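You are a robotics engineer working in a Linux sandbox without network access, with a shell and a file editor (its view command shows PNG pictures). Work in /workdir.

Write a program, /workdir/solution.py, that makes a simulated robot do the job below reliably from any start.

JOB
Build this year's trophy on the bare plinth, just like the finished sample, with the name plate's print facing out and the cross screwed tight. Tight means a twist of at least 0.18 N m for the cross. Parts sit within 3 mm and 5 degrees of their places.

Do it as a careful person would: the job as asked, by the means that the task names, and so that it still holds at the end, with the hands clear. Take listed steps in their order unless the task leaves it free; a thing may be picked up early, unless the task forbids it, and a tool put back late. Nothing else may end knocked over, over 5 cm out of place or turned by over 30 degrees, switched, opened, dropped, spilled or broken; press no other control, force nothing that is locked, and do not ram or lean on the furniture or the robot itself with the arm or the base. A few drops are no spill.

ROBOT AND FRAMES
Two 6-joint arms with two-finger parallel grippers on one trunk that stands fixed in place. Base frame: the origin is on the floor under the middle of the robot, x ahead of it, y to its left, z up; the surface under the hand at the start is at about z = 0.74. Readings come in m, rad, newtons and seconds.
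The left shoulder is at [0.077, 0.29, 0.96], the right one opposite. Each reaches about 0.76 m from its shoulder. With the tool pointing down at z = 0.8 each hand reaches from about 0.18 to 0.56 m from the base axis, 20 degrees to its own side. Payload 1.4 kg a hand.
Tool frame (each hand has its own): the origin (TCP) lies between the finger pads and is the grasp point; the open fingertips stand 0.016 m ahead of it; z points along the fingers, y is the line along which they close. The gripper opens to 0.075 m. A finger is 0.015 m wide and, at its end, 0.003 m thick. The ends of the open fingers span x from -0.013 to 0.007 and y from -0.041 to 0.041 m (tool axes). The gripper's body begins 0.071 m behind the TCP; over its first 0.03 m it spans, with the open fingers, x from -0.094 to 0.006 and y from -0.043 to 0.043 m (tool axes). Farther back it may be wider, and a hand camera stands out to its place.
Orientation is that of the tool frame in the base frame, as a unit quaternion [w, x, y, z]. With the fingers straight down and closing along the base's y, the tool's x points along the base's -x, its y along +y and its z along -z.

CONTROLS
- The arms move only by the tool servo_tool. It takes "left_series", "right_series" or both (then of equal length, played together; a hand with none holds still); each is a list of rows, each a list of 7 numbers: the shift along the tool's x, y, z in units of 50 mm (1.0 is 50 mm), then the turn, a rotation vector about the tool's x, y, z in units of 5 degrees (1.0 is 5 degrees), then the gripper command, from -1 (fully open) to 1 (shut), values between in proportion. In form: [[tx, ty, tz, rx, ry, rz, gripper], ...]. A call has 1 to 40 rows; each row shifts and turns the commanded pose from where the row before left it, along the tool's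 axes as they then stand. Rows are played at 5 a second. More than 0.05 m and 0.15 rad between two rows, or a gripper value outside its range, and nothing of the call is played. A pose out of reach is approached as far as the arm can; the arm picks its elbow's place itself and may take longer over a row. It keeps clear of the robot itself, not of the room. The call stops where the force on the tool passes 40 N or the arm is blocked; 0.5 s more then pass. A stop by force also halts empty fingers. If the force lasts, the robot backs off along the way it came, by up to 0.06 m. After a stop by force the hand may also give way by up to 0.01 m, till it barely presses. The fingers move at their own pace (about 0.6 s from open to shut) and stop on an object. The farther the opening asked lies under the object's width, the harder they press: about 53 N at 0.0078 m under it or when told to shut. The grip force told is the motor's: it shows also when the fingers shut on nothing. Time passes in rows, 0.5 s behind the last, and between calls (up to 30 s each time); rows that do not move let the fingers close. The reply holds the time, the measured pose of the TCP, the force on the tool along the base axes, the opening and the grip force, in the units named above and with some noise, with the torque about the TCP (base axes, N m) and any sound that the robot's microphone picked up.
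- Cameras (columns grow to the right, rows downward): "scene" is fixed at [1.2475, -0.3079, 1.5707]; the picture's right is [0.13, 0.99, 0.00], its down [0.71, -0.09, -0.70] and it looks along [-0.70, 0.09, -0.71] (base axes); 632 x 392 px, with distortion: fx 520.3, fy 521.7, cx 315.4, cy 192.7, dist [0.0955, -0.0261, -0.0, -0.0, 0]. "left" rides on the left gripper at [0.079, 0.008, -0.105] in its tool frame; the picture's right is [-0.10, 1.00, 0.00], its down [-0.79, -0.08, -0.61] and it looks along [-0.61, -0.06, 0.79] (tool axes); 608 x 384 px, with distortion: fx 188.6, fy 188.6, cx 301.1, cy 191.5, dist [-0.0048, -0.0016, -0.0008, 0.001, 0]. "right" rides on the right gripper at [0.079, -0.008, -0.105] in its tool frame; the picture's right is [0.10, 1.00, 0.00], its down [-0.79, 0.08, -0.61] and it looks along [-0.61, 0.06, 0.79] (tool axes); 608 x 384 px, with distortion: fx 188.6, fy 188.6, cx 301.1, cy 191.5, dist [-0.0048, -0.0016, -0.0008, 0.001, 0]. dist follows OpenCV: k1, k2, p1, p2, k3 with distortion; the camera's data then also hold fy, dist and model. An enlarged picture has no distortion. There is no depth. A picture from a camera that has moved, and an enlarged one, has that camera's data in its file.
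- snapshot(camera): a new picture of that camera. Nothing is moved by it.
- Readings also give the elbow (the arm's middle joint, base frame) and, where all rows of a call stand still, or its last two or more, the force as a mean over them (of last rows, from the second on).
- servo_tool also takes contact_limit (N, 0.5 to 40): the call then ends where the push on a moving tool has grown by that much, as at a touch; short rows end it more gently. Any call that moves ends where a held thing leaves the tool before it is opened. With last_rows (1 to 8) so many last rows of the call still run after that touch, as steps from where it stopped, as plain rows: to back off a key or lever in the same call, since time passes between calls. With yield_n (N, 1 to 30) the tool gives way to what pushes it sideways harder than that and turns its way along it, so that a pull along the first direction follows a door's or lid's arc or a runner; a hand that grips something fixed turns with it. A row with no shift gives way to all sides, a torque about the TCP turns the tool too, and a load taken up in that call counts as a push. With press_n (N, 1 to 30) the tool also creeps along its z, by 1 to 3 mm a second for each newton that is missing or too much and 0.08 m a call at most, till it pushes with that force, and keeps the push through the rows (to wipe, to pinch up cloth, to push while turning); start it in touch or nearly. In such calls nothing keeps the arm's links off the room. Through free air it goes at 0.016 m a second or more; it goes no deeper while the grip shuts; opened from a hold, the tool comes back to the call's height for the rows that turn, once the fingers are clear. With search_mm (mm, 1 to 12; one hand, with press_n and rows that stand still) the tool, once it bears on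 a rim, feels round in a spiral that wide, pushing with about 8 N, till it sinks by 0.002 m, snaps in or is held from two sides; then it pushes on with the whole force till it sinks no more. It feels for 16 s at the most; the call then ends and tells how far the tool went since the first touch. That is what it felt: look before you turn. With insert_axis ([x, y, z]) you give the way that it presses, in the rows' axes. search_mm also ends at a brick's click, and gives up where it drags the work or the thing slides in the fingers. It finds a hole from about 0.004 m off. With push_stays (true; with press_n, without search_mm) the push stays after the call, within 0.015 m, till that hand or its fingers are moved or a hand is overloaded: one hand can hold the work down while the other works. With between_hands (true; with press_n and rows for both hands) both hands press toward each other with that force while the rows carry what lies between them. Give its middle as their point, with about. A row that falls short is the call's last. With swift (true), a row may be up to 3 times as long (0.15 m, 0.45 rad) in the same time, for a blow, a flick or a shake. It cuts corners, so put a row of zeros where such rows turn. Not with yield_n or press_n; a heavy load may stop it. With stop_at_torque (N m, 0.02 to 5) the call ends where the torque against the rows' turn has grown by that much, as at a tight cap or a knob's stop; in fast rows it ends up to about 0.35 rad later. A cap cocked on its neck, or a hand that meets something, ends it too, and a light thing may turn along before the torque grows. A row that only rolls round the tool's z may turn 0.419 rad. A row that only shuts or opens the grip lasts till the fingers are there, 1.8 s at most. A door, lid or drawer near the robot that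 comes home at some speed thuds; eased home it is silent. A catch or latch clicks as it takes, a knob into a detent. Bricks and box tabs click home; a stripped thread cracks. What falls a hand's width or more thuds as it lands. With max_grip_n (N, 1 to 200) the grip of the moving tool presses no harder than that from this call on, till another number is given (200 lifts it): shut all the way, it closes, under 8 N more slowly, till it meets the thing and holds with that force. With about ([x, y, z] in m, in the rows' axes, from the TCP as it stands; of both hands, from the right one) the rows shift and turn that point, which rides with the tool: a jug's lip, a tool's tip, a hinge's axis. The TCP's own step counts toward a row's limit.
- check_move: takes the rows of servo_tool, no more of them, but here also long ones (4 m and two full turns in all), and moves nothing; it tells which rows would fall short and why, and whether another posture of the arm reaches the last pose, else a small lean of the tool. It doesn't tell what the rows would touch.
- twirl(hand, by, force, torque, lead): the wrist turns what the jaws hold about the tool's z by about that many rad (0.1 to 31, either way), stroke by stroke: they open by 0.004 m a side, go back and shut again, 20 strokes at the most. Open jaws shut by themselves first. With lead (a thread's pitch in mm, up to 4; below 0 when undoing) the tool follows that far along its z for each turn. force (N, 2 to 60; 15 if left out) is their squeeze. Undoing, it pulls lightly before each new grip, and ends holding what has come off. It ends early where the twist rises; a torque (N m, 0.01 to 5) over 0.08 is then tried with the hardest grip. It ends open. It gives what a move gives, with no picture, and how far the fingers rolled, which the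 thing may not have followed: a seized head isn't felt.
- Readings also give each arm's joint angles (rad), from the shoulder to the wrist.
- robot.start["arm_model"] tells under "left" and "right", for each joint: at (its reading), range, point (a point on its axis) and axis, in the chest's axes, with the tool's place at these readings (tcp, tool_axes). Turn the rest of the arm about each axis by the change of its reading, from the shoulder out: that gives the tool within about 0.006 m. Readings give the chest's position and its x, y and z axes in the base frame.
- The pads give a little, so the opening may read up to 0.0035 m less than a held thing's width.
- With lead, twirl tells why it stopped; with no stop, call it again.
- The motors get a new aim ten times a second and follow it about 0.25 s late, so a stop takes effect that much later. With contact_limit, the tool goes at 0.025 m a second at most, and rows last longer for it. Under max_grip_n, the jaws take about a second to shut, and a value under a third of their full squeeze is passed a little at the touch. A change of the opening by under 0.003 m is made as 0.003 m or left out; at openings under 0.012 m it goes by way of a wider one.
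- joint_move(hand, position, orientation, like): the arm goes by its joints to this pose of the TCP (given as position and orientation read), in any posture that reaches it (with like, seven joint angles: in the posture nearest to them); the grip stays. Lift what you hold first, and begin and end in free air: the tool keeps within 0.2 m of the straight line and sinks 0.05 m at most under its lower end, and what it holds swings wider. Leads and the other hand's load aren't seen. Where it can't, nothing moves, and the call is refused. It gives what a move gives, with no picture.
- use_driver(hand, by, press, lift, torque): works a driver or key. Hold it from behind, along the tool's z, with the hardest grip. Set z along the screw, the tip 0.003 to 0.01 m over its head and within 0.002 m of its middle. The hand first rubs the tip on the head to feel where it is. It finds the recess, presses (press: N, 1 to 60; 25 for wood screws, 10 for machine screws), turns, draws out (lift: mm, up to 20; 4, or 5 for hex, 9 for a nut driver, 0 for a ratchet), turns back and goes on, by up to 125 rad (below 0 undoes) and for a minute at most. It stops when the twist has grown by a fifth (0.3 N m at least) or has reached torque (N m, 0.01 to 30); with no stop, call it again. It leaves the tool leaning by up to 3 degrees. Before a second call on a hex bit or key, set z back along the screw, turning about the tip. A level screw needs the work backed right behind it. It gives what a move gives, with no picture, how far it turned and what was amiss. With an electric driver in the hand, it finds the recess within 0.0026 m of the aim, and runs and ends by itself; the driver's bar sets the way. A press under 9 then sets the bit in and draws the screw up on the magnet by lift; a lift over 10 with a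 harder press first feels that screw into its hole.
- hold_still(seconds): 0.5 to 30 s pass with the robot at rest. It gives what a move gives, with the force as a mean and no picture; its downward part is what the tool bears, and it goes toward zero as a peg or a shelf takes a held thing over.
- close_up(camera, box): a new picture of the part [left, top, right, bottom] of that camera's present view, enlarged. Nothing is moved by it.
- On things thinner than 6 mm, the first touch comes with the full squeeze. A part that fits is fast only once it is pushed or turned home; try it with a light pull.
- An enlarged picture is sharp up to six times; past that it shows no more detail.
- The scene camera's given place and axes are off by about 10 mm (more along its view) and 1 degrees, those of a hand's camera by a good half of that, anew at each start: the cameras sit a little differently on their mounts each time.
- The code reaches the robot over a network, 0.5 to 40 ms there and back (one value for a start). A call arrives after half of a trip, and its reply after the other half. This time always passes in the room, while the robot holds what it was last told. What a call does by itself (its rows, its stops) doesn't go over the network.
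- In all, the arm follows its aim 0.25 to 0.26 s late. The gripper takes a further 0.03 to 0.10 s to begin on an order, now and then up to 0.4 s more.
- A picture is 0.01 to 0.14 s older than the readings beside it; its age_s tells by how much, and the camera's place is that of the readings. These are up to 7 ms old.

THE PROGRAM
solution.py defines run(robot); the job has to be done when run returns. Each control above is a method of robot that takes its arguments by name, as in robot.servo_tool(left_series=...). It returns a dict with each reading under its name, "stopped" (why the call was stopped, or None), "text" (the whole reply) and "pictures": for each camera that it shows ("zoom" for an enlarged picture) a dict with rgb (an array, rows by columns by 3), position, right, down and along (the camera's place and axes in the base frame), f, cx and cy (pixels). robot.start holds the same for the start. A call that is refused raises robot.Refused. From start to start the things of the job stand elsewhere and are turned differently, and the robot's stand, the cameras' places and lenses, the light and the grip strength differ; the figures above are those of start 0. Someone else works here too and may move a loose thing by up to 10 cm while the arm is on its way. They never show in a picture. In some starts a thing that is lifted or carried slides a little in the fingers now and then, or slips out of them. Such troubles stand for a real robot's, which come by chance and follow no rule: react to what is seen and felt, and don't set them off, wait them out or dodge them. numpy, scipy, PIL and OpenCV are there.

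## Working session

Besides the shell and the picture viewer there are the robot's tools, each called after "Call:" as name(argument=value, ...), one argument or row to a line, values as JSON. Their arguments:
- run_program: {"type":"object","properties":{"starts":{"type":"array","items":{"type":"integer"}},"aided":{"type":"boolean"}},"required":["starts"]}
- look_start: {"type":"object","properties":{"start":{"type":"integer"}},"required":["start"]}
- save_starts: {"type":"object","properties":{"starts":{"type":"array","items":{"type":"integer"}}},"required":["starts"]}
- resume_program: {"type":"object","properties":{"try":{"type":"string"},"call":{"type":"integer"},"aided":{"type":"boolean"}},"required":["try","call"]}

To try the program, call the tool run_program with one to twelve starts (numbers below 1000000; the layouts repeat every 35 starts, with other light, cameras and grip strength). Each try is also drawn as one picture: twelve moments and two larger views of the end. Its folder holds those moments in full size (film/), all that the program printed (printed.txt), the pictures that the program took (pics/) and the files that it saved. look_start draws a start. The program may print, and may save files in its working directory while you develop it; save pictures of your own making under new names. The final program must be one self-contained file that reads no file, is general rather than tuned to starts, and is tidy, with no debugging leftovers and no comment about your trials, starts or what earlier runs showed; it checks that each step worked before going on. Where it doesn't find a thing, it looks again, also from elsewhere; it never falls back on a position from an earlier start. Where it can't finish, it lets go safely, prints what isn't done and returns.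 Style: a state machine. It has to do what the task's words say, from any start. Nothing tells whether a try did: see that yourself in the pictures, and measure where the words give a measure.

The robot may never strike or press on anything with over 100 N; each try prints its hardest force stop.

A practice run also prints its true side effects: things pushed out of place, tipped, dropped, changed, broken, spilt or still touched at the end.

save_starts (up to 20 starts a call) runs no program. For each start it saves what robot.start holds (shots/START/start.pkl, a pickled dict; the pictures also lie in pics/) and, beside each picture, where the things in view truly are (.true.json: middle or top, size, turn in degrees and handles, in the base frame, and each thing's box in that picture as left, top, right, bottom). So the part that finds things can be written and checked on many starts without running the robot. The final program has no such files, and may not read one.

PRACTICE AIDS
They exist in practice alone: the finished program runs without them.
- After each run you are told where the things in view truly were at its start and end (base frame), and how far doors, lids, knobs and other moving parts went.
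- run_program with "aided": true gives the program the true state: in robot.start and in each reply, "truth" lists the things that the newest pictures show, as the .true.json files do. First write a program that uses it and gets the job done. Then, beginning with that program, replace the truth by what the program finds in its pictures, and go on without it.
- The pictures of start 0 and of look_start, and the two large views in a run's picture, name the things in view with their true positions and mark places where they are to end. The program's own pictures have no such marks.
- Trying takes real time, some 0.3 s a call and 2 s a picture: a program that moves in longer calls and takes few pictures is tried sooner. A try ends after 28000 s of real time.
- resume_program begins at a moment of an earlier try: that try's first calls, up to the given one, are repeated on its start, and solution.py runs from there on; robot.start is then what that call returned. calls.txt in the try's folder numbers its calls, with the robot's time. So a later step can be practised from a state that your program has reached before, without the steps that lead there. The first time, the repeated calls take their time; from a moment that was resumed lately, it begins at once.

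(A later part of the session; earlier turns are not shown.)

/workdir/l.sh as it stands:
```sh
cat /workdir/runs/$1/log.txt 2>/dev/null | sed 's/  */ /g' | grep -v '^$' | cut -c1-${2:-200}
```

Call:
run_program(
  starts=[465,467,469,471,473,475,477,479],
)

```text
start 465: the program ran to its end; ended at 333 s after 239 calls; force stops 0; side effects: none; picture: runs/073_start465/film.png
truly, at the start (base frame, m): round foot middle [0.487, -0.119, 0.747], turned 8.0 degrees; large ring middle [0.585, -0.019, 0.745], turned 72.0 degrees; cone middle [0.357, 0.175, 0.753], turned 94.0 degrees; medium ring middle [0.563, -0.335, 0.745], turned 57.0 degrees; stem middle [0.593, -0.113, 0.757], turned -168.0 degrees; small ring middle [0.416, 0.328, 0.745], turned -59.0 degrees; collar middle [0.638, 0.27, 0.747], turned 93.0 degrees; neck middle [0.323, -0.089, 0.747], turned 36.0 degrees; crown middle [0.335, -0.011, 0.756], turned 158.0 degrees; name plate middle [0.462, -0.271, 0.76], turned -81.0 degrees; cross middle [0.61, 0.176, 0.748], turned -150.0 degrees; bare plinth middle [0.47, 0.09, 0.84], turned -90.0 degrees; plate holder middle [0.462, -0.271, 0.746], turned -81.0 degrees; sample sign middle [0.703, 0.38, 0.76], turned -90.0 degrees
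truly, at the end (base frame, m): round foot middle [0.487, -0.119, 0.747], turned 8.0 degrees; large ring middle [0.585, -0.019, 0.745], turned 72.0 degrees; cone middle [0.357, 0.175, 0.753], turned 94.0 degrees; medium ring middle [0.563, -0.335, 0.745], turned 57.0 degrees; stem middle [0.593, -0.113, 0.757], turned -168.0 degrees; small ring middle [0.416, 0.328, 0.745], turned -59.0 degrees; collar middle [0.638, 0.27, 0.747], turned 93.0 degrees; neck middle [0.323, -0.089, 0.747], turned 36.0 degrees; crown middle [0.335, -0.011, 0.756], turned 158.0 degrees; name plate middle [0.462, -0.271, 0.76], turned -81.0 degrees; cross middle [0.438, -0.466, 0.748], turned 62.0 degrees; plate holder middle [0.462, -0.271, 0.746], turned -81.0 degrees; pen middle [0.826, -0.425, 0.815], turned 29.0 degrees; pencil middle [0.823, -0.394, 0.829], turned -29.0 degrees; battery holder middle [0.335, -0.85, 0.743], turned -90.0 degrees; pen middle [0.849, -0.438, 0.815], turned 91.0 degrees
setup trouble cross the left hand is held back by something
Trouble in ROUTE: the cross has left the hand
>> cross [0.653, 0.092, 0.739] r 0.628 OK picks 4 calls 95
real time 301

start 467: the program ran to its end; ended at 430 s after 311 calls; force stops 0; side effects: none; picture: runs/073_start467/film.png
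truly, at the start (base frame, m): round foot middle [0.328, -0.244, 0.747], turned 104.0 degrees; large ring middle [0.431, -0.047, 0.745], turned 84.0 degrees; cone middle [0.303, 0.209, 0.753], turned -66.0 degrees; medium ring middle [0.366, -0.141, 0.745], turned -37.0 degrees; stem middle [0.561, -0.151, 0.757], turned -152.0 degrees; small ring middle [0.298, 0.135, 0.745], turned -9.0 degrees; collar middle [0.391, 0.263, 0.747], turned 57.0 degrees; neck middle [0.262, -0.153, 0.747], turned -3.0 degrees; crown middle [0.52, 0.343, 0.756], turned -102.0 degrees; name plate middle [0.434, -0.233, 0.76], turned -80.0 degrees; cross middle [0.58, -0.065, 0.748], turned -155.0 degrees; plate holder middle [0.434, -0.233, 0.746], turned -80.0 degrees; bare plinth middle [0.47, 0.09, 0.84], turned -90.0 degrees; finished trophy middle [0.672, 0.215, 0.857], turned -66.0 degrees
truly, at the end (base frame, m): round foot middle [0.328, -0.244, 0.747], turned 104.0 degrees; large ring middle [0.431, -0.047, 0.745], turned 84.0 degrees; cone middle [0.303, 0.209, 0.753], turned -66.0 degrees; medium ring middle [0.366, -0.141, 0.745], turned -37.0 degrees; stem middle [0.561, -0.151, 0.757], turned -152.0 degrees; small ring middle [0.298, 0.135, 0.745], turned -9.0 degrees; collar middle [0.391, 0.263, 0.747], turned 57.0 degrees; neck middle [0.262, -0.153, 0.747], turned -3.0 degrees; crown middle [0.52, 0.343, 0.756], turned -102.0 degrees; name plate middle [0.434, -0.233, 0.76], turned -80.0 degrees; cross middle [0.443, -0.345, 0.748], turned 82.0 degrees; plate holder middle [0.434, -0.233, 0.746], turned -80.0 degrees; pencil middle [0.823, -0.394, 0.829], turned -29.0 degrees; pen middle [0.826, -0.425, 0.815], turned 29.0 degrees; pen pot middle [0.851, -0.41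, 0.789], turned -90.0 degrees; marker pen middle [0.853, -0.393, 0.811], turned 17.0 degrees
Trouble in ROUTE: the cross has left the hand
>> cross [0.732, -0.281, 0.742] r 0.672 OK picks 3 calls 94
Trouble in ROUTE: the cross has left the hand
>> cross [0.731, -0.325, 0.742] r 0.672 OK picks 3 calls 84
real time 376

start 469: the program ran to its end; ended at 476 s after 364 calls; force stops 0; side effects: none; picture: runs/073_start469/film.png
truly, at the start (base frame, m): round foot middle [0.539, -0.298, 0.747], turned -144.0 degrees; large ring middle [0.533, -0.069, 0.745], turned -11.0 degrees; cone middle [0.343, 0.098, 0.753], turned -165.0 degrees; medium ring middle [0.302, -0.408, 0.745], turned 32.0 degrees; stem middle [0.215, -0.251, 0.757], turned -154.0 degrees; small ring middle [0.278, 0.061, 0.745], turned -13.0 degrees; collar middle [0.267, 0.133, 0.747], turned 165.0 degrees; neck middle [0.439, -0.191, 0.747], turned -67.0 degrees; crown middle [0.224, -0.047, 0.756], turned 29.0 degrees; name plate middle [0.348, -0.26, 0.76], turned -118.0 degrees; cross middle [0.441, -0.427, 0.748], turned 2.0 degrees; plate holder middle [0.348, -0.26, 0.746], turned -118.0 degrees; bare plinth middle [0.37, -0.06, 0.84], turned -90.0 degrees; finished trophy middle [0.671, 0.028, 0.857], turned -74.0 degrees; sample sign middle [0.603, 0.23, 0.76], turned -90.0 degrees
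truly, at the end (base frame, m): round foot middle [0.539, -0.298, 0.747], turned -144.0 degrees; large ring middle [0.533, -0.069, 0.745], turned -11.0 degrees; cone middle [0.343, 0.098, 0.753], turned -165.0 degrees; medium ring middle [0.302, -0.408, 0.745], turned 32.0 degrees; stem middle [0.215, -0.251, 0.757], turned -154.0 degrees; small ring middle [0.278, 0.061, 0.745], turned -13.0 degrees; collar middle [0.267, 0.133, 0.747], turned 165.0 degrees; neck middle [0.439, -0.191, 0.747], turned -67.0 degrees; crown middle [0.224, -0.047, 0.756], turned 29.0 degrees; name plate middle [0.348, -0.26, 0.76], turned -118.0 degrees; cross middle [0.424, -0.364, 0.748], turned 80.0 degrees; plate holder middle [0.348, -0.26, 0.746], turned -118.0 degrees; bare plinth middle [0.37, -0.06, 0.84], turned -90.0 degrees; pencil middle [0.723, -0.544, 0.829], turned -29.0 degrees; pen middle [0.726, -0.575, 0.815], turned 29.0 degrees; marker pen middle [0.753, -0.543, 0.811], turned 17.0 degrees
Trouble in ROUTE: the cross has left the hand
>> cross [0.674, -0.212, 0.739] r 0.621 OK picks 4 calls 116
Trouble in ROUTE: the cross has left the hand
>> cross [0.729, -0.21, 0.739] r 0.676 OK picks 4 calls 114
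real time 398

start 471: the program ran to its end; ended at 430 s after 312 calls; force stops 0; side effects: none; picture: runs/073_start471/film.png
truly, at the start (base frame, m): round foot middle [0.463, -0.046, 0.747], turned -137.0 degrees; large ring middle [0.508, 0.226, 0.745], turned -108.0 degrees; cone middle [0.264, 0.023, 0.753], turned -37.0 degrees; medium ring middle [0.265, -0.117, 0.745], turned 147.0 degrees; stem middle [0.601, -0.284, 0.757], turned 38.0 degrees; small ring middle [0.285, 0.167, 0.745], turned 129.0 degrees; collar middle [0.365, 0.211, 0.747], turned -90.0 degrees; neck middle [0.698, -0.134, 0.747], turned 5.0 degrees; crown middle [0.545, -0.057, 0.756], turned 19.0 degrees; name plate middle [0.398, -0.255, 0.76], turned -119.0 degrees; cross middle [0.535, 0.158, 0.748], turned 149.0 degrees; bare plinth middle [0.42, 0.09, 0.84], turned -90.0 degrees; plate holder middle [0.398, -0.255, 0.746], turned -119.0 degrees; finished trophy middle [0.648, 0.15, 0.857], turned -88.0 degrees
truly, at the end (base frame, m): round foot middle [0.463, -0.046, 0.747], turned -137.0 degrees; large ring middle [0.508, 0.226, 0.745], turned -108.0 degrees; cone middle [0.264, 0.023, 0.753], turned -37.0 degrees; medium ring middle [0.265, -0.117, 0.745], turned 147.0 degrees; stem middle [0.601, -0.284, 0.757], turned 38.0 degrees; small ring middle [0.285, 0.167, 0.745], turned 129.0 degrees; collar middle [0.365, 0.211, 0.747], turned -90.0 degrees; neck middle [0.698, -0.134, 0.747], turned 5.0 degrees; crown middle [0.545, -0.057, 0.756], turned 19.0 degrees; name plate middle [0.398, -0.255, 0.76], turned -119.0 degrees; cross middle [0.42, -0.359, 0.748], turned 79.0 degrees; plate holder middle [0.398, -0.255, 0.746], turned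 -119.0 degrees; pencil middle [0.773, -0.394, 0.829], turned -29.0 degrees; pen middle [0.776, -0.425, 0.815], turned 29.0 degrees; pen pot middle [0.8, -0.41, 0.789], turned -90.0 degrees; marker pen middle [0.803, -0.393, 0.811], turned 17.0 degrees
Trouble in ROUTE: the cross has left the hand
>> cross [0.684, 0.264, 0.74] r 0.625 OK picks 3 calls 88
Trouble in ROUTE: the cross has left the hand
>> cross [0.69, -0.41, 0.74] r 0.639 OK picks 3 calls 81
real time 390

start 473: the program ran to its end; ended at 391 s after 248 calls; force stops 2, the hardest at 40 N; side effects: none; picture: runs/073_start473/film.png
truly, at the start (base frame, m): round foot middle [0.589, -0.28, 0.747], turned -117.0 degrees; large ring middle [0.395, -0.032, 0.745], turned 92.0 degrees; cone middle [0.444, 0.12, 0.753], turned 65.0 degrees; medium ring middle [0.475, -0.22, 0.745], turned -11.0 degrees; stem middle [0.684, -0.254, 0.757], turned 80.0 degrees; small ring middle [0.371, 0.027, 0.745], turned 153.0 degrees; collar middle [0.514, 0.164, 0.747], turned 65.0 degrees; neck middle [0.328, -0.026, 0.747], turned 88.0 degrees; crown middle [0.589, 0.022, 0.756], turned -54.0 degrees; name plate middle [0.544, -0.466, 0.76], turned -58.0 degrees; cross middle [0.367, -0.466, 0.748], turned -13.0 degrees; bare plinth middle [0.52, -0.11, 0.84], turned -90.0 degrees; plate holder middle [0.544, -0.466, 0.746], turned -58.0 degrees
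truly, at the end (base frame, m): round foot middle [0.589, -0.28, 0.747], turned -117.0 degrees; large ring middle [0.395, -0.032, 0.745], turned 92.0 degrees; cone middle [0.444, 0.12, 0.753], turned 65.0 degrees; medium ring middle [0.475, -0.22, 0.745], turned -11.0 degrees; stem middle [0.684, -0.254, 0.757], turned 80.0 degrees; small ring middle [0.371, 0.027, 0.745], turned 153.0 degrees; collar middle [0.514, 0.164, 0.747], turned 65.0 degrees; neck middle [0.328, -0.026, 0.747], turned 88.0 degrees; crown middle [0.589, 0.022, 0.756], turned -54.0 degrees; name plate middle [0.544, -0.466, 0.76], turned -58.0 degrees; cross middle [0.752, -0.19, 0.748], turned 108.0 degrees; finished trophy middle [0.756, -0.044, 0.857], turned -62.0 degrees; bare plinth middle [0.52, -0.11, 0.84], turned -90.0 degrees; plate holder middle [0.544, -0.466, 0.746], turned -58.0 degrees; sample sign middle [0.753, 0.18, 0.76], turned -90.0 degrees; pencil middle [0.873, -0.594, 0.829], turned -29.0 degrees
Trouble in ROUTE: the cross has left the hand
Trouble in PICK: no hand can get at the cross
Trouble in SWEEP: the right arm cannot reach that far
Trouble in SWEEP: the right arm cannot reach that far
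Trouble in SWEEP: the right arm cannot reach that far
   ! 212 stopped in row 3 (right hand): the force on the tool passed its limit at 40 N (the readings are from after the stop); the commanded pose is now the measured one []
Trouble in RECOVER: the right arm was stopped (stopped in row 3 (right hand): the force on the tool passed its limit at 40 N (the readings are from after the stop); the commanded pose is now the measured one)
   ! 234 stopped in row 7 (right hand): the force on the tool passed its limit at 40 N (the readings are from after the stop); the commanded pose is now the measured one []
Trouble in SWEEP: the right arm cannot reach that far
>> cross [0.721, -0.201, 0.738] r 0.668 FAIL picks 7 calls 141
real time 331

start 475: the program ran to its end; ended at 329 s after 232 calls; force stops 0; side effects: none; picture: runs/073_start475/film.png
truly, at the start (base frame, m): round foot middle [0.443, -0.244, 0.747], turned -107.0 degrees; large ring middle [0.441, 0.208, 0.745], turned -62.0 degrees; cone middle [0.422, 0.4, 0.753], turned -170.0 degrees; medium ring middle [0.658, -0.163, 0.745], turned -104.0 degrees; stem middle [0.301, -0.139, 0.757], turned -173.0 degrees; small ring middle [0.322, 0.049, 0.745], turned -132.0 degrees; collar middle [0.644, 0.241, 0.747], turned 30.0 degrees; neck middle [0.64, -0.044, 0.747], turned -103.0 degrees; crown middle [0.308, 0.167, 0.756], turned -4.0 degrees; name plate middle [0.552, -0.274, 0.76], turned -84.0 degrees; cross middle [0.447, -0.084, 0.748], turned -77.0 degrees; bare plinth middle [0.47, 0.04, 0.84], turned -90.0 degrees; plate holder middle [0.552, -0.274, 0.746], turned -84.0 degrees
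truly, at the end (base frame, m): round foot middle [0.443, -0.244, 0.747], turned -107.0 degrees; large ring middle [0.441, 0.208, 0.745], turned -62.0 degrees; cone middle [0.422, 0.4, 0.753], turned -170.0 degrees; medium ring middle [0.658, -0.163, 0.745], turned -104.0 degrees; stem middle [0.301, -0.139, 0.757], turned -173.0 degrees; small ring middle [0.322, 0.049, 0.745], turned -132.0 degrees; collar middle [0.644, 0.241, 0.747], turned 30.0 degrees; neck middle [0.64, -0.044, 0.747], turned -103.0 degrees; crown middle [0.308, 0.167, 0.756], turned -4.0 degrees; name plate middle [0.552, -0.274, 0.76], turned -84.0 degrees; cross middle [0.775, 0.298, 0.748], turned 138.0 degrees; bare plinth middle [0.47, 0.04, 0.84], turned -90.0 degrees; sample sign middle [0.702, 0.33, 0.76], turned -90.0 degrees; finished trophy middle [0.721, 0.088, 0.857], turned -81.0 degrees; plate holder middle [0.552, -0.274, 0.746], turned -84.0 degrees
Trouble in ROUTE: the cross has left the hand
Trouble in PICK: no hand can get at the cross
Trouble in SWEEP: no hand can get at the cross
Trouble in SWEEP: no hand can get at the cross
Trouble in SWEEP: no hand can get at the cross
Trouble in SWEEP: no hand can get at the cross
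Trouble in SWEEP: no hand can get at the cross
>> cross [0.698, 0.225, 0.739] r 0.642 FAIL picks 8 calls 132
real time 291

start 477: the program ran to its end; ended at 420 s after 302 calls; force stops 0; side effects: none; picture: runs/073_start477/film.png
truly, at the start (base frame, m): round foot middle [0.504, -0.363, 0.747], turned 117.0 degrees; large ring middle [0.411, 0.168, 0.745], turned -52.0 degrees; cone middle [0.489, 0.112, 0.753], turned -133.0 degrees; medium ring middle [0.328, -0.263, 0.745], turned -127.0 degrees; stem middle [0.365, -0.116, 0.757], turned -62.0 degrees; small ring middle [0.466, 0.278, 0.745], turned 23.0 degrees; collar middle [0.634, -0.056, 0.747], turned 49.0 degrees; neck middle [0.314, -0.011, 0.747], turned -171.0 degrees; crown middle [0.598, 0.121, 0.756], turned 179.0 degrees; name plate middle [0.45, -0.192, 0.76], turned -56.0 degrees; cross middle [0.319, -0.349, 0.748], turned -24.0 degrees; plate holder middle [0.45, -0.192, 0.746], turned -56.0 degrees; bare plinth middle [0.47, -0.01, 0.84], turned -90.0 degrees
truly, at the end (base frame, m): round foot middle [0.504, -0.363, 0.747], turned 117.0 degrees; large ring middle [0.411, 0.168, 0.745], turned -52.0 degrees; cone middle [0.489, 0.112, 0.753], turned -133.0 degrees; medium ring middle [0.328, -0.263, 0.745], turned -127.0 degrees; stem middle [0.365, -0.116, 0.757], turned -62.0 degrees; small ring middle [0.466, 0.278, 0.745], turned 23.0 degrees; collar middle [0.634, -0.056, 0.747], turned 49.0 degrees; neck middle [0.314, -0.011, 0.747], turned -171.0 degrees; crown middle [0.598, 0.121, 0.756], turned 179.0 degrees; name plate middle [0.45, -0.192, 0.76], turned -56.0 degrees; cross middle [0.383, -0.362, 0.748], turned 80.0 degrees; plate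 holder middle [0.45, -0.192, 0.746], turned -56.0 degrees; bare plinth middle [0.47, -0.01, 0.84], turned -90.0 degrees
Trouble in ROUTE: the cross has left the hand
>> cross [0.721, -0.312, 0.739] r 0.661 OK picks 3 calls 81
Trouble in ROUTE: the cross has left the hand
>> cross [0.736, -0.329, 0.739] r 0.677 OK picks 3 calls 92
real time 362

start 479: the program ran to its end; ended at 441 s after 326 calls; force stops 0; side effects: none; picture: runs/073_start479/film.png
truly, at the start (base frame, m): round foot middle [0.41, -0.278, 0.747], turned -130.0 degrees; large ring middle [0.409, 0.212, 0.745], turned -133.0 degrees; cone middle [0.563, 0.218, 0.753], turned 2.0 degrees; medium ring middle [0.615, -0.255, 0.745], turned -58.0 degrees; stem middle [0.476, -0.155, 0.757], turned -172.0 degrees; small ring middle [0.3, 0.298, 0.745], turned 110.0 degrees; collar middle [0.338, 0.136, 0.747], turned -11.0 degrees; neck middle [0.545, -0.051, 0.747], turned 26.0 degrees; crown middle [0.574, 0.025, 0.756], turned -22.0 degrees; name plate middle [0.519, -0.298, 0.76], turned -70.0 degrees; cross middle [0.477, 0.121, 0.748], turned 41.0 degrees; bare plinth middle [0.42, -0.01, 0.84], turned -90.0 degrees; plate holder middle [0.519, -0.298, 0.746], turned -70.0 degrees; sample sign middle [0.653, 0.28, 0.76], turned -90.0 degrees; finished trophy middle [0.712, 0.105, 0.857], turned -57.0 degrees
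truly, at the end (base frame, m): round foot middle [0.41, -0.278, 0.747], turned -130.0 degrees; large ring middle [0.409, 0.212, 0.745], turned -133.0 degrees; cone middle [0.563, 0.218, 0.753], turned 2.0 degrees; medium ring middle [0.615, -0.255, 0.745], turned -58.0 degrees; stem middle [0.476, -0.155, 0.757], turned -172.0 degrees; small ring middle [0.3, 0.298, 0.745], turned 110.0 degrees; collar middle [0.338, 0.136, 0.747], turned -11.0 degrees; neck middle [0.545, -0.051, 0.747], turned 26.0 degrees; crown middle [0.574, 0.025, 0.756], turned -22.0 degrees; name plate middle [0.519, -0.298, 0.76], turned -70.0 degrees; cross middle [0.413, 0.36, 0.748], turned 100.0 degrees; sample sign middle [0.653, 0.28, 0.76], turned -90.0 degrees; bare plinth middle [0.42, -0.01, 0.84], turned -90.0 degrees; finished trophy middle [0.712, 0.105, 0.857], turned -57.0 degrees; plate holder middle [0.519, -0.298, 0.746], turned -70.0 degrees
Trouble in ROUTE: the cross has left the hand
>> cross [0.684, 0.407, 0.74] r 0.633 OK picks 4 calls 118
Trouble in ROUTE: the cross has left the hand
>> cross [0.685, 0.407, 0.74] r 0.634 OK picks 3 calls 86
real time 375
```

```bash
cd /workdir && sh l.sh 073_start473 220 | sed -n '/#### drop/,$p' | head -90; sed -n '195,248p' runs/073_start473/calls.txt | cut -c1-200; for s in 465 467 469 471 477 479; do echo "--- $s"; sh l.sh 073_start$s 170 | grep -E "####|sweep|TROUBLE" ; done
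```

```text
#### drop cross [ 0.72 -0.2 0.74] 1
130[44] == ROUTE cross
130[44] TROUBLE the cross has left the hand
130[44] == RECOVER cross
138[44] == CHOOSE cross
146[46] fallen cross 1.72 [1.72, 1.4, 1.37, 1.41, 1.71, 1.7, 1.02, 0.82, 0.93, 0.86, 1.08, 0.97] [ 0.72 -0.2 0.75] [-0. 0.99 -0.14]
146[46] survey right [ 0.39 -0.29 1.12] 995.00 11 
146[46] == PICK cross
146[46] TROUBLE no hand can get at the cross
146[46] == RECOVER cross
153[46] == CHOOSE cross
161[48] fallen cross 1.49 [0.87, 0.9, 0.88, 1.48, 1.04, 1.19, 1.2, 1.09, 1.49, 0.73, 0.77, 0.76] [ 0.72 -0.2 0.75] [ 0. 0.99 -0.13]
162[49] fallen cross 0.81 [0.73, 0.74, 0.71, 0.66, 0.7, 0.73, 0.76, 0.81] [ 0.73 -0.09 0.77] [-0.79 0.03 -0.61]
163[50] fallen cross 0.66 [0.66] [ 0.71 -0.04 0.77] [-0.75 0.01 -0.66]
164[51] identify [('small ring', 0.34), ('large ring', 0.33)]
164[51] clutter [ 0.75 -0.19 0.8 0.03 0.02 0.1 0. ]
164[51] survey right [ 0.42 -0.24 1.11] 997.00 10 [[0.7394539370535778, -0.19612278894486104]]
168[53] fallen cross 1.73 [1.73, 1.15, 1.11, 1.73, 0.91, 1.72, 0.95, 0.84, 0.93, 0.83, 0.85, 0.77] [ 0.71 -0.2 0.75] [-0. 0.99 -0.14]
168[53] survey right [ 0.33 -0.16 1.12] 289.90 11 
168[53] == PICK cross
168[53] == SWEEP cross
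168[53] sweep right 54.00 8.34 [-67.61 18.12 0. ] [ 24.22 -16.03 2.89]
172[54] measure cross 0.96 0.86 [-2.4 3.3 13.3 -4.4 -0.8 -3.7]
172[54] TROUBLE the right arm cannot reach that far
172[54] == RECOVER cross
179[54] == CHOOSE cross
187[56] fallen cross 1.69 [1.69, 1.39, 1.38, 1.25, 1.68, 1.02, 0.91, 1.65, 1.06, 1.07, 0.93, 0.99] [ 0.72 -0.2 0.75] [ 0. 0.99 -0.12]
187[56] survey right [ 0.36 -0.29 1.14] 1067.00 11 
187[56] == PICK cross
187[56] == SWEEP cross
187[56] sweep right 54.00 8.37 [-60.62 35. 0. ] [ 17.66 -22.14 2.89]
191[57] measure cross 0.95 0.86 [-2. 2.6 5.8 -6.2 -6.8 0.9]
191[57] TROUBLE the right arm cannot reach that far
191[57] == RECOVER cross
196[57] == CHOOSE cross
204[59] fallen cross 1.71 [1.71, 1.3, 1.31, 1.31, 1.71, 0.97, 1.71, 1.0, 0.94, 0.93, 0.83, 0.94] [ 0.72 -0.2 0.75] [-0. 0.99 -0.12]
204[59] survey right [ 0.4 -0.34 1.13] 1126.00 11 
204[59] == PICK cross
204[59] == SWEEP cross
204[59] sweep right 54.00 8.34 [-60.62 35. 0. ] [ 17.66 -22.12 2.89]
208[60] measure cross 0.97 0.86 [-2. 1.3 6.7 -4. -0.1 -2.8]
208[60] TROUBLE the right arm cannot reach that far
208[60] == RECOVER cross
212[60] TROUBLE the right arm was stopped (stopped in row 3 (right hand): the force on the tool passed its limit at 40 N (the readings are from after the stop); the commanded pose is now the measured one)
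212[60] == RECOVER cross
219[60] == CHOOSE cross
227[62] fallen cross 1.70 [1.7, 1.7, 1.36, 1.37, 1.18, 1.04, 0.97, 1.68, 1.02, 0.94, 0.79, 1.01] [ 0.72 -0.2 0.75] [-0.01 0.99 -0.12]
227[62] survey right [ 0.37 -0.24 1.12] 1100.00 11 
227[62] == PICK cross
227[62] == SWEEP cross
227[62] sweep right 54.00 8.34 [-60.62 35. 0. ] [ 17.66 -22.13 2.89]
231[63] measure cross 0.98 0.86 [-0.4 -0.7 4.5 -2.2 -1.8 -1.9]
237[63] settle [-0.6 -0. -0.8 -0.1 0.9 0. ]
244[65] fallen cross 1.53 [1.42, 1.53, 1.43, 0.76, 0.7, 0.72] [ 0.72 -0.2 0.75] [-0.02 0.98 -0.19]
244[65] == CHOOSE cross
244[65] == PICK cross
244[65] == SWEEP cross
244[65] sweep right 54.00 8.33 [-67.61 18.12 0. ] [ 24.35 -16.05 2.89]
248[66] measure cross 0.99 0.91 [-1.3 -2.9 8.5 0.1 16.2 -3.6]
248[66] TROUBLE the right arm cannot reach that far
248[66] == RECOVER cross
195 303.6 s servo_tool
196 304.4 s joint_move
197 305.3 s servo_tool
198 306.1 s joint_move
199 311.9 s servo_tool
200 312.6 s joint_move
201 317.1 s servo_tool
202 317.8 s joint_move
203 317.9 s close_up
204 318.0 s close_up
205 323.1 s servo_tool
206 327.3 s servo_tool
207 328.0 s joint_move
208 328.1 s close_up
209 328.2 s snapshot
210 329.4 s servo_tool
211 330.9 s servo_tool
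212 332.2 s servo_tool
213 332.2 s snapshot
214 333.4 s servo_tool
215 334.7 s servo_tool
216 335.9 s servo_tool
217 336.7 s joint_move
218 337.8 s servo_tool
219 338.6 s joint_move
220 339.6 s servo_tool
221 340.3 s joint_move
222 345.9 s servo_tool
223 346.7 s joint_move
224 351.4 s servo_tool
225 352.2 s joint_move
226 352.2 s close_up
227 352.4 s close_up
228 358.0 s servo_tool
229 362.2 s servo_tool
230 362.9 s joint_move
231 363.0 s close_up
232 364.4 s servo_tool
233 365.1 s servo_tool
234 367.3 s servo_tool
235 370.0 s servo_tool
236 371.8 s servo_tool
237 373.1 s servo_tool
238 373.2 s snapshot
239 379.4 s servo_tool
240 380.1 s servo_tool
241 380.2 s snapshot
242 381.7 s servo_tool
243 381.8 s close_up
244 381.9 s close_up
245 387.8 s servo_tool
246 390.1 s servo_tool
247 390.9 s joint_move
248 390.9 s close_up
--- 465
#### drop cross [0.65 0.09 0.74] 2
150[49] TROUBLE the cross has left the hand
--- 467
#### drop cross [ 0.73 -0.28 0.74] 2
131[44] TROUBLE the cross has left the hand
#### drop cross [ 0.73 -0.33 0.74] 2
235[64] TROUBLE the cross has left the hand
--- 469
#### drop cross [ 0.67 -0.21 0.74] 4
130[47] TROUBLE the cross has left the hand
#### drop cross [ 0.73 -0.21 0.74] 2
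264[74] TROUBLE the cross has left the hand
--- 471
#### drop cross [0.68 0.26 0.74] 1
142[50] TROUBLE the cross has left the hand
#### drop cross [ 0.69 -0.41 0.74] 2
239[73] TROUBLE the cross has left the hand
--- 477
#### drop cross [ 0.72 -0.31 0.74] 2
126[42] TROUBLE the cross has left the hand
#### drop cross [ 0.74 -0.33 0.74] 2
221[62] TROUBLE the cross has left the hand
--- 479
#### drop cross [0.68 0.41 0.74] 2
127[42] TROUBLE the cross has left the hand
#### drop cross [0.69 0.41 0.74] 2
254[66] TROUBLE the cross has left the hand
```

```bash
cd /workdir && sed -n "$(grep -n '^class Arm' solution.py | cut -d: -f1),+330p" solution.py
```

```text
class Arm:
    """Moves one arm through postures and takes pictures with its camera.

    Postures are true joint angles; motors and aim are angles as the robot reads and commands them.
    """

    def __init__(self, robot, side):
        start = robot.start
        self.robot, self.side = robot, side
        self.linkage, self.as_read = (Linkage(start["arm_model"][side], np.array(start["chest position"])) for _ in range(2))
        self.offsets = np.zeros(6)      # true angles less read angles, without load
        self.flex = np.zeros(6)         # more of that for each N m on a joint
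        self.links = np.array(start[side + "_joint angles"])[MOVING]
        self.read(start)
        self.aim = self.motors.copy()
        self.grip = -1.0
        self.weight = 0.0               # of what it holds
        self.load = self.other = None
        picture = start["pictures"][side]
        self.lens = picture["f"], np.array([picture["cx"], picture["cy"]]), np.array(picture["rgb"].shape[1::-1])
        self.mount = inverse(self.as_read.forward(self.motors)) @ camera_pose(picture)
        self.table_colour = None

    def read(self, reply):
        """Takes in a reply. The finely read TCP sharpens the coarsely read joint angles."""
        motors = np.array(reply[self.side + "_joint angles"])[MOVING]
        slopes = self.as_read.jacobian(motors)[:3]
        miss = reply[self.side + "_position"] - self.as_read.forward(motors)[:3, 3]
        self.motors = motors + slopes.T @ np.linalg.solve(slopes @ slopes.T + 0.01 * np.eye(3), miss)
        self.links = np.clip(self.links, self.motors - PLAY, self.motors + PLAY)
        self.opening = reply[self.side + "_gripper_width"]
        self.force = np.array(reply[self.side + "_contact_force"])
        self.twist = reply[self.side + "_ft_torque"][2]
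        self.reply = reply

    def bent(self, links):
        """The true posture for the links' read angles."""
        return links + self.offsets + self.flex * self.linkage.weight_torques(links + self.offsets)

    @property
    def joints(self):
        return self.bent(self.links)

    @property
    def tool(self):
        return self.linkage.forward(self.joints)

    @property
    def camera(self):
        return self.tool @ self.mount

    def sag(self, postures):
        """How far the aim has to lead against gravity."""
        return SAG - self.linkage.weight_torques(postures, self.weight) / STIFFNESS

    def band(self, postures):
        """How far the aim has to lead against friction and play."""
        return DEAD_BAND + PLAY + LOADED_BAND * np.abs(self.linkage.weight_torques(postures))

    @property
    def easy_aim(self):
        """The aim under which no joint creeps on."""
        return self.links + self.sag(self.joints)

    def posture(self, tools):
        return self.linkage.backward(tools)

    def play(self, aims, **options):
        """Plays one row for each aim, more for a long step. Returns why the robot stopped short, or None."""
        chain = [self.aim]
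        for aim in aims:
            step = inverse(self.as_read.forward(chain[-1])) @ self.as_read.forward(aim)
            count = 1 + int(max(np.linalg.norm(step[:3, 3]) / 0.047, np.linalg.norm(turn_vector(step[:3, :3])) / 0.143))
            chain += list(np.linspace(chain[-1], aim, count + 1)[1:])
        for first in range(0, len(chain) - 1, 40):
            tools = self.as_read.forward(chain[first:first + 41])
            steps = [inverse(a) @ b for a, b in zip(tools, tools[1:])]
            rows = [[*(step[:3, 3] / 0.05), *(turn_vector(step[:3, :3]) / (5 * DEG)), self.grip] for step in steps]
            reply = self.robot.servo_tool(**{self.side + "_series": np.array(rows).tolist()}, **options)
            self.read(reply)
            self.aim = chain[first + len(rows)]
            if reply["stopped"] or "commanded pose is now" in reply["text"]:
                self.aim = self.motors.copy()
                return reply["stopped"] or "short"
        return None

    def ease(self):
        """Sets the aim outright to where the arm is, which rows alone cannot do. For free air only."""
        aim = self.easy_aim
        tool = self.as_read.forward(aim)
        try:
            self.read(self.robot.joint_move(
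                hand=self.side, position=tool[:3, 3].tolist(), like=self.reply[self.side + "_joint angles"],
                orientation=np.roll(Rotation.from_matrix(tool[:3, :3]).as_quat(), 1).tolist()))
            self.aim = aim
        except self.robot.Refused:
            self.play([aim])

    def paced(self, corners, stride):
        """Postures along a chain of postures, at most a stride apart, starting and ending gently."""
        fine = np.vstack([np.linspace(a, b, 12, endpoint=False) for a, b in zip(corners, corners[1:])] + [corners[-1]])
        tools = self.linkage.forward(fine)
        shifts = np.linalg.norm(np.diff(tools[:, :3, 3], axis=0), axis=1)
        turns = np.linalg.norm(np.diff(tools[:, :3, :3], axis=0), axis=(1, 2)) / np.sqrt(2)
        cost = np.r_[0, np.cumsum(np.max([shifts / stride, turns / min(0.12, 5 * stride),
                                          np.abs(np.diff(fine, axis=0)).max(1) / 0.16], 0) + 1e-9)]
        count = int(np.ceil(cost[-1]))
        weights = np.ones(count) if count < 4 else np.r_[0.3, 0.7, np.ones(count - 1), 0.6, 0.3, 0.1]
        marks = np.cumsum(weights) / weights.sum() * cost[-1]
        return np.stack([np.interp(marks, cost, fine[:, k]) for k in range(6)], 1)

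    def follow(self, postures, stride):
        """Goes through the postures, each motor's aim leading by its friction."""
        if np.any(self.linkage.slack(np.array(postures)) < -0.02):
            raise Trouble("the %s arm cannot reach that far" % self.side)
        start = self.joints
        path = self.paced(np.vstack([start, postures]), stride)
        bending = self.flex * (self.linkage.weight_torques(path) - self.linkage.weight_torques(start))
        reached, ways, aims = self.links, np.zeros(6), []
        for links, band, sag in zip(self.links + path - start - bending, self.band(path), self.sag(path)):
            moves = np.abs(links - reached) > 0.001
            ways = np.where(moves, np.sign(links - reached), ways)
            reached = np.where(moves, links, reached)
            aims.append(reached + ways * band + sag)
        self.links = np.where(ways, reached - ways, self.links)
        stopped = self.play(aims)
        if stopped:
            raise Trouble("the %s arm was stopped (%s)" % (self.side, stopped))

    def move(self, postures, stride=0.028, free=False):
        """Follows the postures and ends with the aims at ease, so that no joint creeps on."""
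        self.follow(postures, stride)
        if free:
            self.ease()
        else:
            self.play([self.easy_aim])

    def press(self, point, force):
        """Pushes with a point of the hand, with at most that force, by aiming as far beyond it as the joints give."""
        give = self.linkage.jacobian(self.joints, apply(self.tool, point))[:3].T @ force / STIFFNESS
        give *= min(1, MOST_GIVE / np.abs(give).max())
        for share in (1.0, 0.8, 0.6, 0.45):
            aim = self.easy_aim + share * give
            stopped = self.play([*np.linspace(self.aim, aim, 8)[1:], aim, aim])
            if not stopped and self.force @ unit(force) < -0.2 * np.linalg.norm(force):
                return
        raise Trouble("the %s hand cannot keep up its push" % self.side)

    def glide(self, tools, stride=0.012, free=False):
        """Goes straight from each tool pose to the next."""
        postures = []
        for start, end in zip([self.tool] + tools, tools):
            swing = turn_vector(start[:3, :3].T @ end[:3, :3])
            postures += [self.posture(pose(start[:3, :3] @ turn(share * swing), start[:3, 3] + share * (end - start)[:3, 3]))
                         for share in np.linspace(0.2, 1, 5)]
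        self.move(postures, stride, free=free)

    def lower(self, tool, depth, obstacles):
        """Goes straight down from a tool pose, by a depth or as far as there is room."""
        postures = self.posture(np.array([shifted(tool, -each * UP) for each in np.arange(0, max(depth, MM), 0.002)]))
        free = (self.linkage.slack(postures) > 0.03) & (self.clearance(postures, obstacles) > 0.002)
        count = int(np.argmin(np.r_[free, False]))
        if count:
            note('lower',2*count,'of',depth/MM)
            self.move(postures[:count], 0.006)

    def shoulder_lift(self, joints, point):
        """The turn of the shoulder alone, the arm's one exact move, for each metre that a point of the hand is to rise."""
        return np.eye(6)[1] / self.linkage.jacobian(joints, point)[2, 1]

    def sink(self, point, depth):
        self.move(self.joints - depth * self.shoulder_lift(self.joints, point), 0.003)

    def settle(self, goal, gauge, point):
        """Nudges single joints until a point of the hand and the hand's turn are within tolerance of the goal.

        The gauge turns a miss into multiples of its tolerance. The aim of a joint that sticks leads more each time.
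        """
        ways, leads = np.zeros(6), np.zeros(6)
        for _ in range(25):
            tool, joints = self.tool, self.joints
            miss = gauge @ np.r_[apply(goal, point) - apply(tool, point), turn_vector(goal[:3, :3] @ tool[:3, :3].T)]
            if np.linalg.norm(miss[:3]) < 1 and np.linalg.norm(miss[3:]) < 1.5:
                break
            slopes = gauge @ self.linkage.jacobian(joints, apply(tool, point))
            steps = np.array([np.linalg.lstsq(slopes * used, miss, rcond=None)[0] * used for used in JOINT_SETS])
            step = steps[np.argmin(np.sum((miss - steps @ slopes.T) ** 2, 1) + JOINT_SETS @ np.sum((slopes * SCATTER) ** 2, 0))]
            leads = np.where(np.sign(step) * ways > 0, leads + 0.0025, 0.0)
            ways, target = np.sign(step), self.easy_aim + step
            if leads.max() > 0.025 or self.linkage.slack(joints + step) < -0.02:
                raise Trouble("the %s hand is held back by something" % self.side)
            aim = target + ways * (self.band(joints) + leads)
            self.play([*np.linspace(self.aim, aim, 2 + int(np.abs(step).max() / 0.012))[1:], aim, target])
        note('settle',miss.round(1))

    def set_opening(self, opening, **options):
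        self.grip = float(np.clip(1 - 2 * opening / WIDEST, -1, 1))
        self.play([self.aim] * 3, **options)

    def spheres(self, postures, opening=None):
        """The spheres that fill the arm as it is, or with an empty hand of the given opening."""
        return arm_spheres(self.linkage, postures, *((self.opening, self.load) if opening is None else (opening,)))

    def clearance(self, postures, obstacles, opening=None, alone=False):
        """Least distance of arm, hand and load to the obstacles and (unless alone) the other arm, for each posture."""
        centres, radii = self.spheres(postures, opening)
        others = OWN_BODY[:2] + [min(OWN_BODY[2:], key=lambda body: body[1] * self.linkage.base[1])]
        gaps = distances(list(obstacles) + others, centres) - radii
        gaps[:, :-7] = np.minimum(gaps[:, :-7], distances(OWN_BODY[2:], centres[:, :-7]) - radii[:-7])
        if alone:
            return gaps.min(1)
        return np.minimum(gaps.min(1), self.apart(postures, self.other, [self.other.joints], opening))

    def apart(self, postures, other, other_postures, opening=None):
        """For each posture: the least distance to the other arm in any of its postures."""
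        centres, radii = self.spheres(postures, opening)
        theirs, their_radii = other.spheres(other_postures)
        gaps = np.full(centres.shape[:2], np.inf)
        for radius in np.unique(their_radii):
            balls = theirs[:, their_radii == radius].reshape(-1, 3)
            gaps = np.minimum(gaps, cdist(centres.reshape(-1, 3), balls).min(1).reshape(gaps.shape) - radius)
        return (gaps - radii).min(1) - ARMS_DISAGREE

    def finger_covers(self):
        """The fingers in their own camera's frame."""
        return [apply(inverse(self.mount), piece) for piece in fingers(self.opening)]

    def sees(self, postures, points, obstacles=(), opening=None, alone=False):
        """For each posture and point: is the point in the picture, hidden by no part of the robot and no obstacle?"""
        cameras = self.linkage.forward(np.atleast_2d(postures)) @ self.mount
        eyes, points = np.broadcast_arrays(cameras[:, None, :3, 3], points)
        local = (points - eyes) @ cameras[:, :3, :3]
        focal, centre, size = self.lens
        pixels = local[..., :2] / np.maximum(local[..., 2:], 0.01) * focal + centre
        seen = np.all((pixels > 10) & (pixels < size - 10), axis=2)
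        shares = (SHELF[2] - points[..., 2:]) / np.maximum(eyes[..., 2:] - points[..., 2:], 1e-6)
        seen &= (shares[..., 0] < 0) | (shares[..., 0] > 1) | (distances([SHELF], points + shares * (eyes - points)) > 0.004)
        spheres = hand_spheres(self.opening if opening is None else opening)[:-7]
        seen[seen] = unhidden(0 * local[seen], local[seen], apply(inverse(self.mount), spheres[:, :3]), spheres[:, 3])
        if not alone:
            centres, radii = self.other.spheres(self.other.joints, self.other.opening)
            seen[seen] = unhidden(eyes[seen], points[seen], centres[0], radii)
        if len(obstacles):
            seen[seen] = unblocked(eyes[seen], points[seen], obstacles)
        return seen

    def route(self, goal, obstacles, margin=0.03):
        """Postures that lead to the goal well clear of the obstacles; the margin is less only near both ends."""
        start = self.joints
        ends = self.linkage.forward(np.array([start, goal]))[:, :3, 3]
        at_ends = self.clearance([start, goal], obstacles)
        if not at_ends[1] > 0:
            raise Trouble("the %s arm has no room where it is to go" % self.side)

        def passable(a, b):
            line = np.linspace(a, b, 3 + int(np.abs(a - b).max() / 0.04))
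            away = np.linalg.norm(self.linkage.forward(line)[:, None, :3, 3] - ends, axis=2)
            needed = np.minimum(margin, (at_ends - 0.003 + 0.15 * away).min(1))
            return np.all(self.clearance(line, obstacles) > needed)

        def raised(joints, by):
            return np.maximum(joints - [0, by, 0, 0, 0, 0], self.linkage.limits[:, 0] + 0.05)

        def lifted(joints, by):
            above = self.linkage.backward(shifted(self.linkage.forward(joints), by * UP))
            return above if self.linkage.slack(above) > 0.03 else raised(joints, 2 * by)

        if passable(start, goal):
            return [goal]
        exits, entries = ([end] + [lifted(end, by) for by in (0.06, 0.13, 0.22)] + [raised(end, by) for by in (0.5, 0.8)]
                          for end in (start, goal))
        random = np.random.default_rng(0)
        for _ in range(12):
            exits = [q for q in exits if self.linkage.slack(q) > 0.02 and passable(start, q)] + [start]
            entries = [q for q in entries if self.linkage.slack(q) > 0.02 and passable(q, goal)] + [goal]
            pairs = sorted(((a, b) for a in exits for b in entries),
                           key=lambda pair: np.linalg.norm(np.diff([start, *pair, goal], axis=0), axis=1).sum())
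            for a, b in pairs[:60]:
                if passable(a, b):
                    return [a, b, goal]
            exits, entries = ([raised(end, 0.4) + random.normal(0, 0.3, 6) for _ in range(10)] for end in (start, goal))
        raise Trouble("no clear way for the %s arm" % self.side)

    def go(self, goal, obstacles):
        self.move(self.route(goal, obstacles), free=True)

    def look(self, points=None, border=1.25):
        """An enlarged view that takes in the given points; without points, the widest view."""
        local = block((-900, 900), (-900, 900), (100,)) if points is None else apply(inverse(self.camera), points)
        box = zoom_box(self.lens, local, border)
        picture = self.robot.close_up(camera=self.side, box=box)["pictures"]["zoom"]
        view = View(picture, self.camera, self.table_colour)
        self.table_colour = view.table_colour
        note(shot=(self,picture))
        return view


def zoom_box(lens, points, border):
    focal, centre, size = lens
    pixels = np.atleast_2d(points)[:, :2] / np.maximum(np.atleast_2d(points)[:, 2:], 0.01) * focal + centre
    low, high = np.clip(pixels.min(0), 0, size), np.clip(pixels.max(0), 0, size)
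    half = size / 2 * np.clip(border * np.max((high - low) / size), 1 / 6, 0.98)
    middle = np.clip((low + high) / 2, half, size - half)
    return np.r_[middle - half, middle + half].tolist()


# ---------------------------------------------------------------- finding things in pictures

def twist(frame):
    return np.concatenate([frame[..., :3, 3], turn_vector(frame[..., :3, :3])], -1)


def nudged(frame, change):
    return frame @ pose(turn(change[3:]), change[:3])


def fit_fingers(view, opening, mount):
    """The tool's pose in its camera's frame, tried from several distances."""
    pieces, fits = fingers(opening)[:6], []
    for nearer in np.arange(-18, 19, 6) * MM:
        guess = shifted(inverse(mount), (0, 0, -nearer))
        _, frame = sighted(view, [(pieces, "dark")], guess, 0.2)
        roots = apply(frame, block((-90, 15), (-80, 80), (-22, -60)))
        fits.append(Fit([(view, pieces, "dark", [roots])], pose(guess[:3, :3], frame[:3, 3]), [0.01] * 6))
    return max(fits, key=lambda fit: fit.support - 0.1 * fit.error)


def front_of_plinth(built):
    """The brass at the plinth's front: the slot's rim, and the plate once it stands in it."""
    return SLOT_RIM + ([apply(goal_on_plinth("name plate"), PLATE_TOP)] if "name plate" in built else [])
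```

```bash
cd /workdir/dev && grep -n "def sweep" -A 24 i_job.py; cd ..; grep -l " sweep " runs/*/log.txt | while read f; do echo "$f $(grep -c ' sweep ' $f) $(grep -B1 ' sweep ' $f | grep -o 'SWEEP.*' | sort | uniq -c | tr '\n' ' ') $(tail -2 $(dirname $f)/printed.txt | tr '\n' ' ' | cut -c1-90)"; done
```

```text
158:    def sweep(self):
159-        """Pushes a thing with the tips of the shut fingers: out of a corner, or over if it is the plate on its head."""
160-        bench, name = self.bench, self.name
161-        frame = bench.loose.pop(name)
162-        arm, tool, shift = plan_sweep(self.arms, bench, name, frame, self.lookout.random, 0.01 * max(self.fumbles - 2, 0))
163-        bench.enter(name, frame)
164-        note('sweep',arm.side,lean_of(tool)/DEG,heading_of(tool)/DEG,shift/MM,(apply(tool,PAD_POINT)-apply(frame,SHAPES[name].middle))/MM)
165-        self.arm = arm
166-        self.lookout.rest(arm.other, bench.obstacles())
167-        arm.set_opening(0, max_grip_n=CARRYING_GRIP)
168-        arm.go(arm.posture(shifted(tool, APPROACH * UP)), bench.obstacles())
169-        self.sight_loose(0.012, 0.06)
170-        tool = shifted(tool, (bench.loose.pop(name) - frame)[:3, 3])
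171-        bench.fallen.add(name)
172-        bench.last_seen[name] = shifted(frame, shift)
173-        arm.glide([shifted(tool, 0.02 * UP)])
174-        arm.settle(shifted(tool, 0.02 * UP), gauge_of((0.002, 0.002, 0.002), 0.05), PAD_POINT)
175-        peek(self,name)
176-        arm.glide([shifted(tool, each) for each in (-SKIM * UP, shift - SKIM * UP, shift + APPROACH * UP)], 0.006)
177-        peek(self,name)
178-        arm.set_opening(WIDEST)
179-        self.lookout.scan(arm)
180-        return State.CHOOSE
181-
182-    def sight_loose(self, shift, swing):
runs/054_start221/log.txt 1       1 SWEEP name plate  Trouble in READ_PLATE: the print of the name plate could not be read real time 81 
runs/055_start221/log.txt 2       2 SWEEP name plate  Trouble in CHOOSE: the name plate was not found real time 432 
runs/058_start112/log.txt 1       1 SWEEP name plate  picks 8 calls 442 ['name plate'] real time 561 
runs/058_start119/log.txt 1       1 SWEEP name plate  picks 7 calls 373 ['name plate'] real time 580 
runs/058_start122/log.txt 1       1 SWEEP name plate  picks 6 calls 364 ['name plate'] real time 584 
runs/072_start434/log.txt 2       2 SWEEP cross  >> medium ring [0.7, -0.463, 0.74] r 0.660 OK picks 2 calls 56 real time 359 
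runs/073_start473/log.txt 5       5 SWEEP cross  >> cross [0.721, -0.201, 0.738] r 0.668 FAIL picks 7 calls 141 real time 331 
runs/073_start475/log.txt 1       1 SWEEP cross  >> cross [0.698, 0.225, 0.739] r 0.642 FAIL picks 8 calls 132 real time 291 
```

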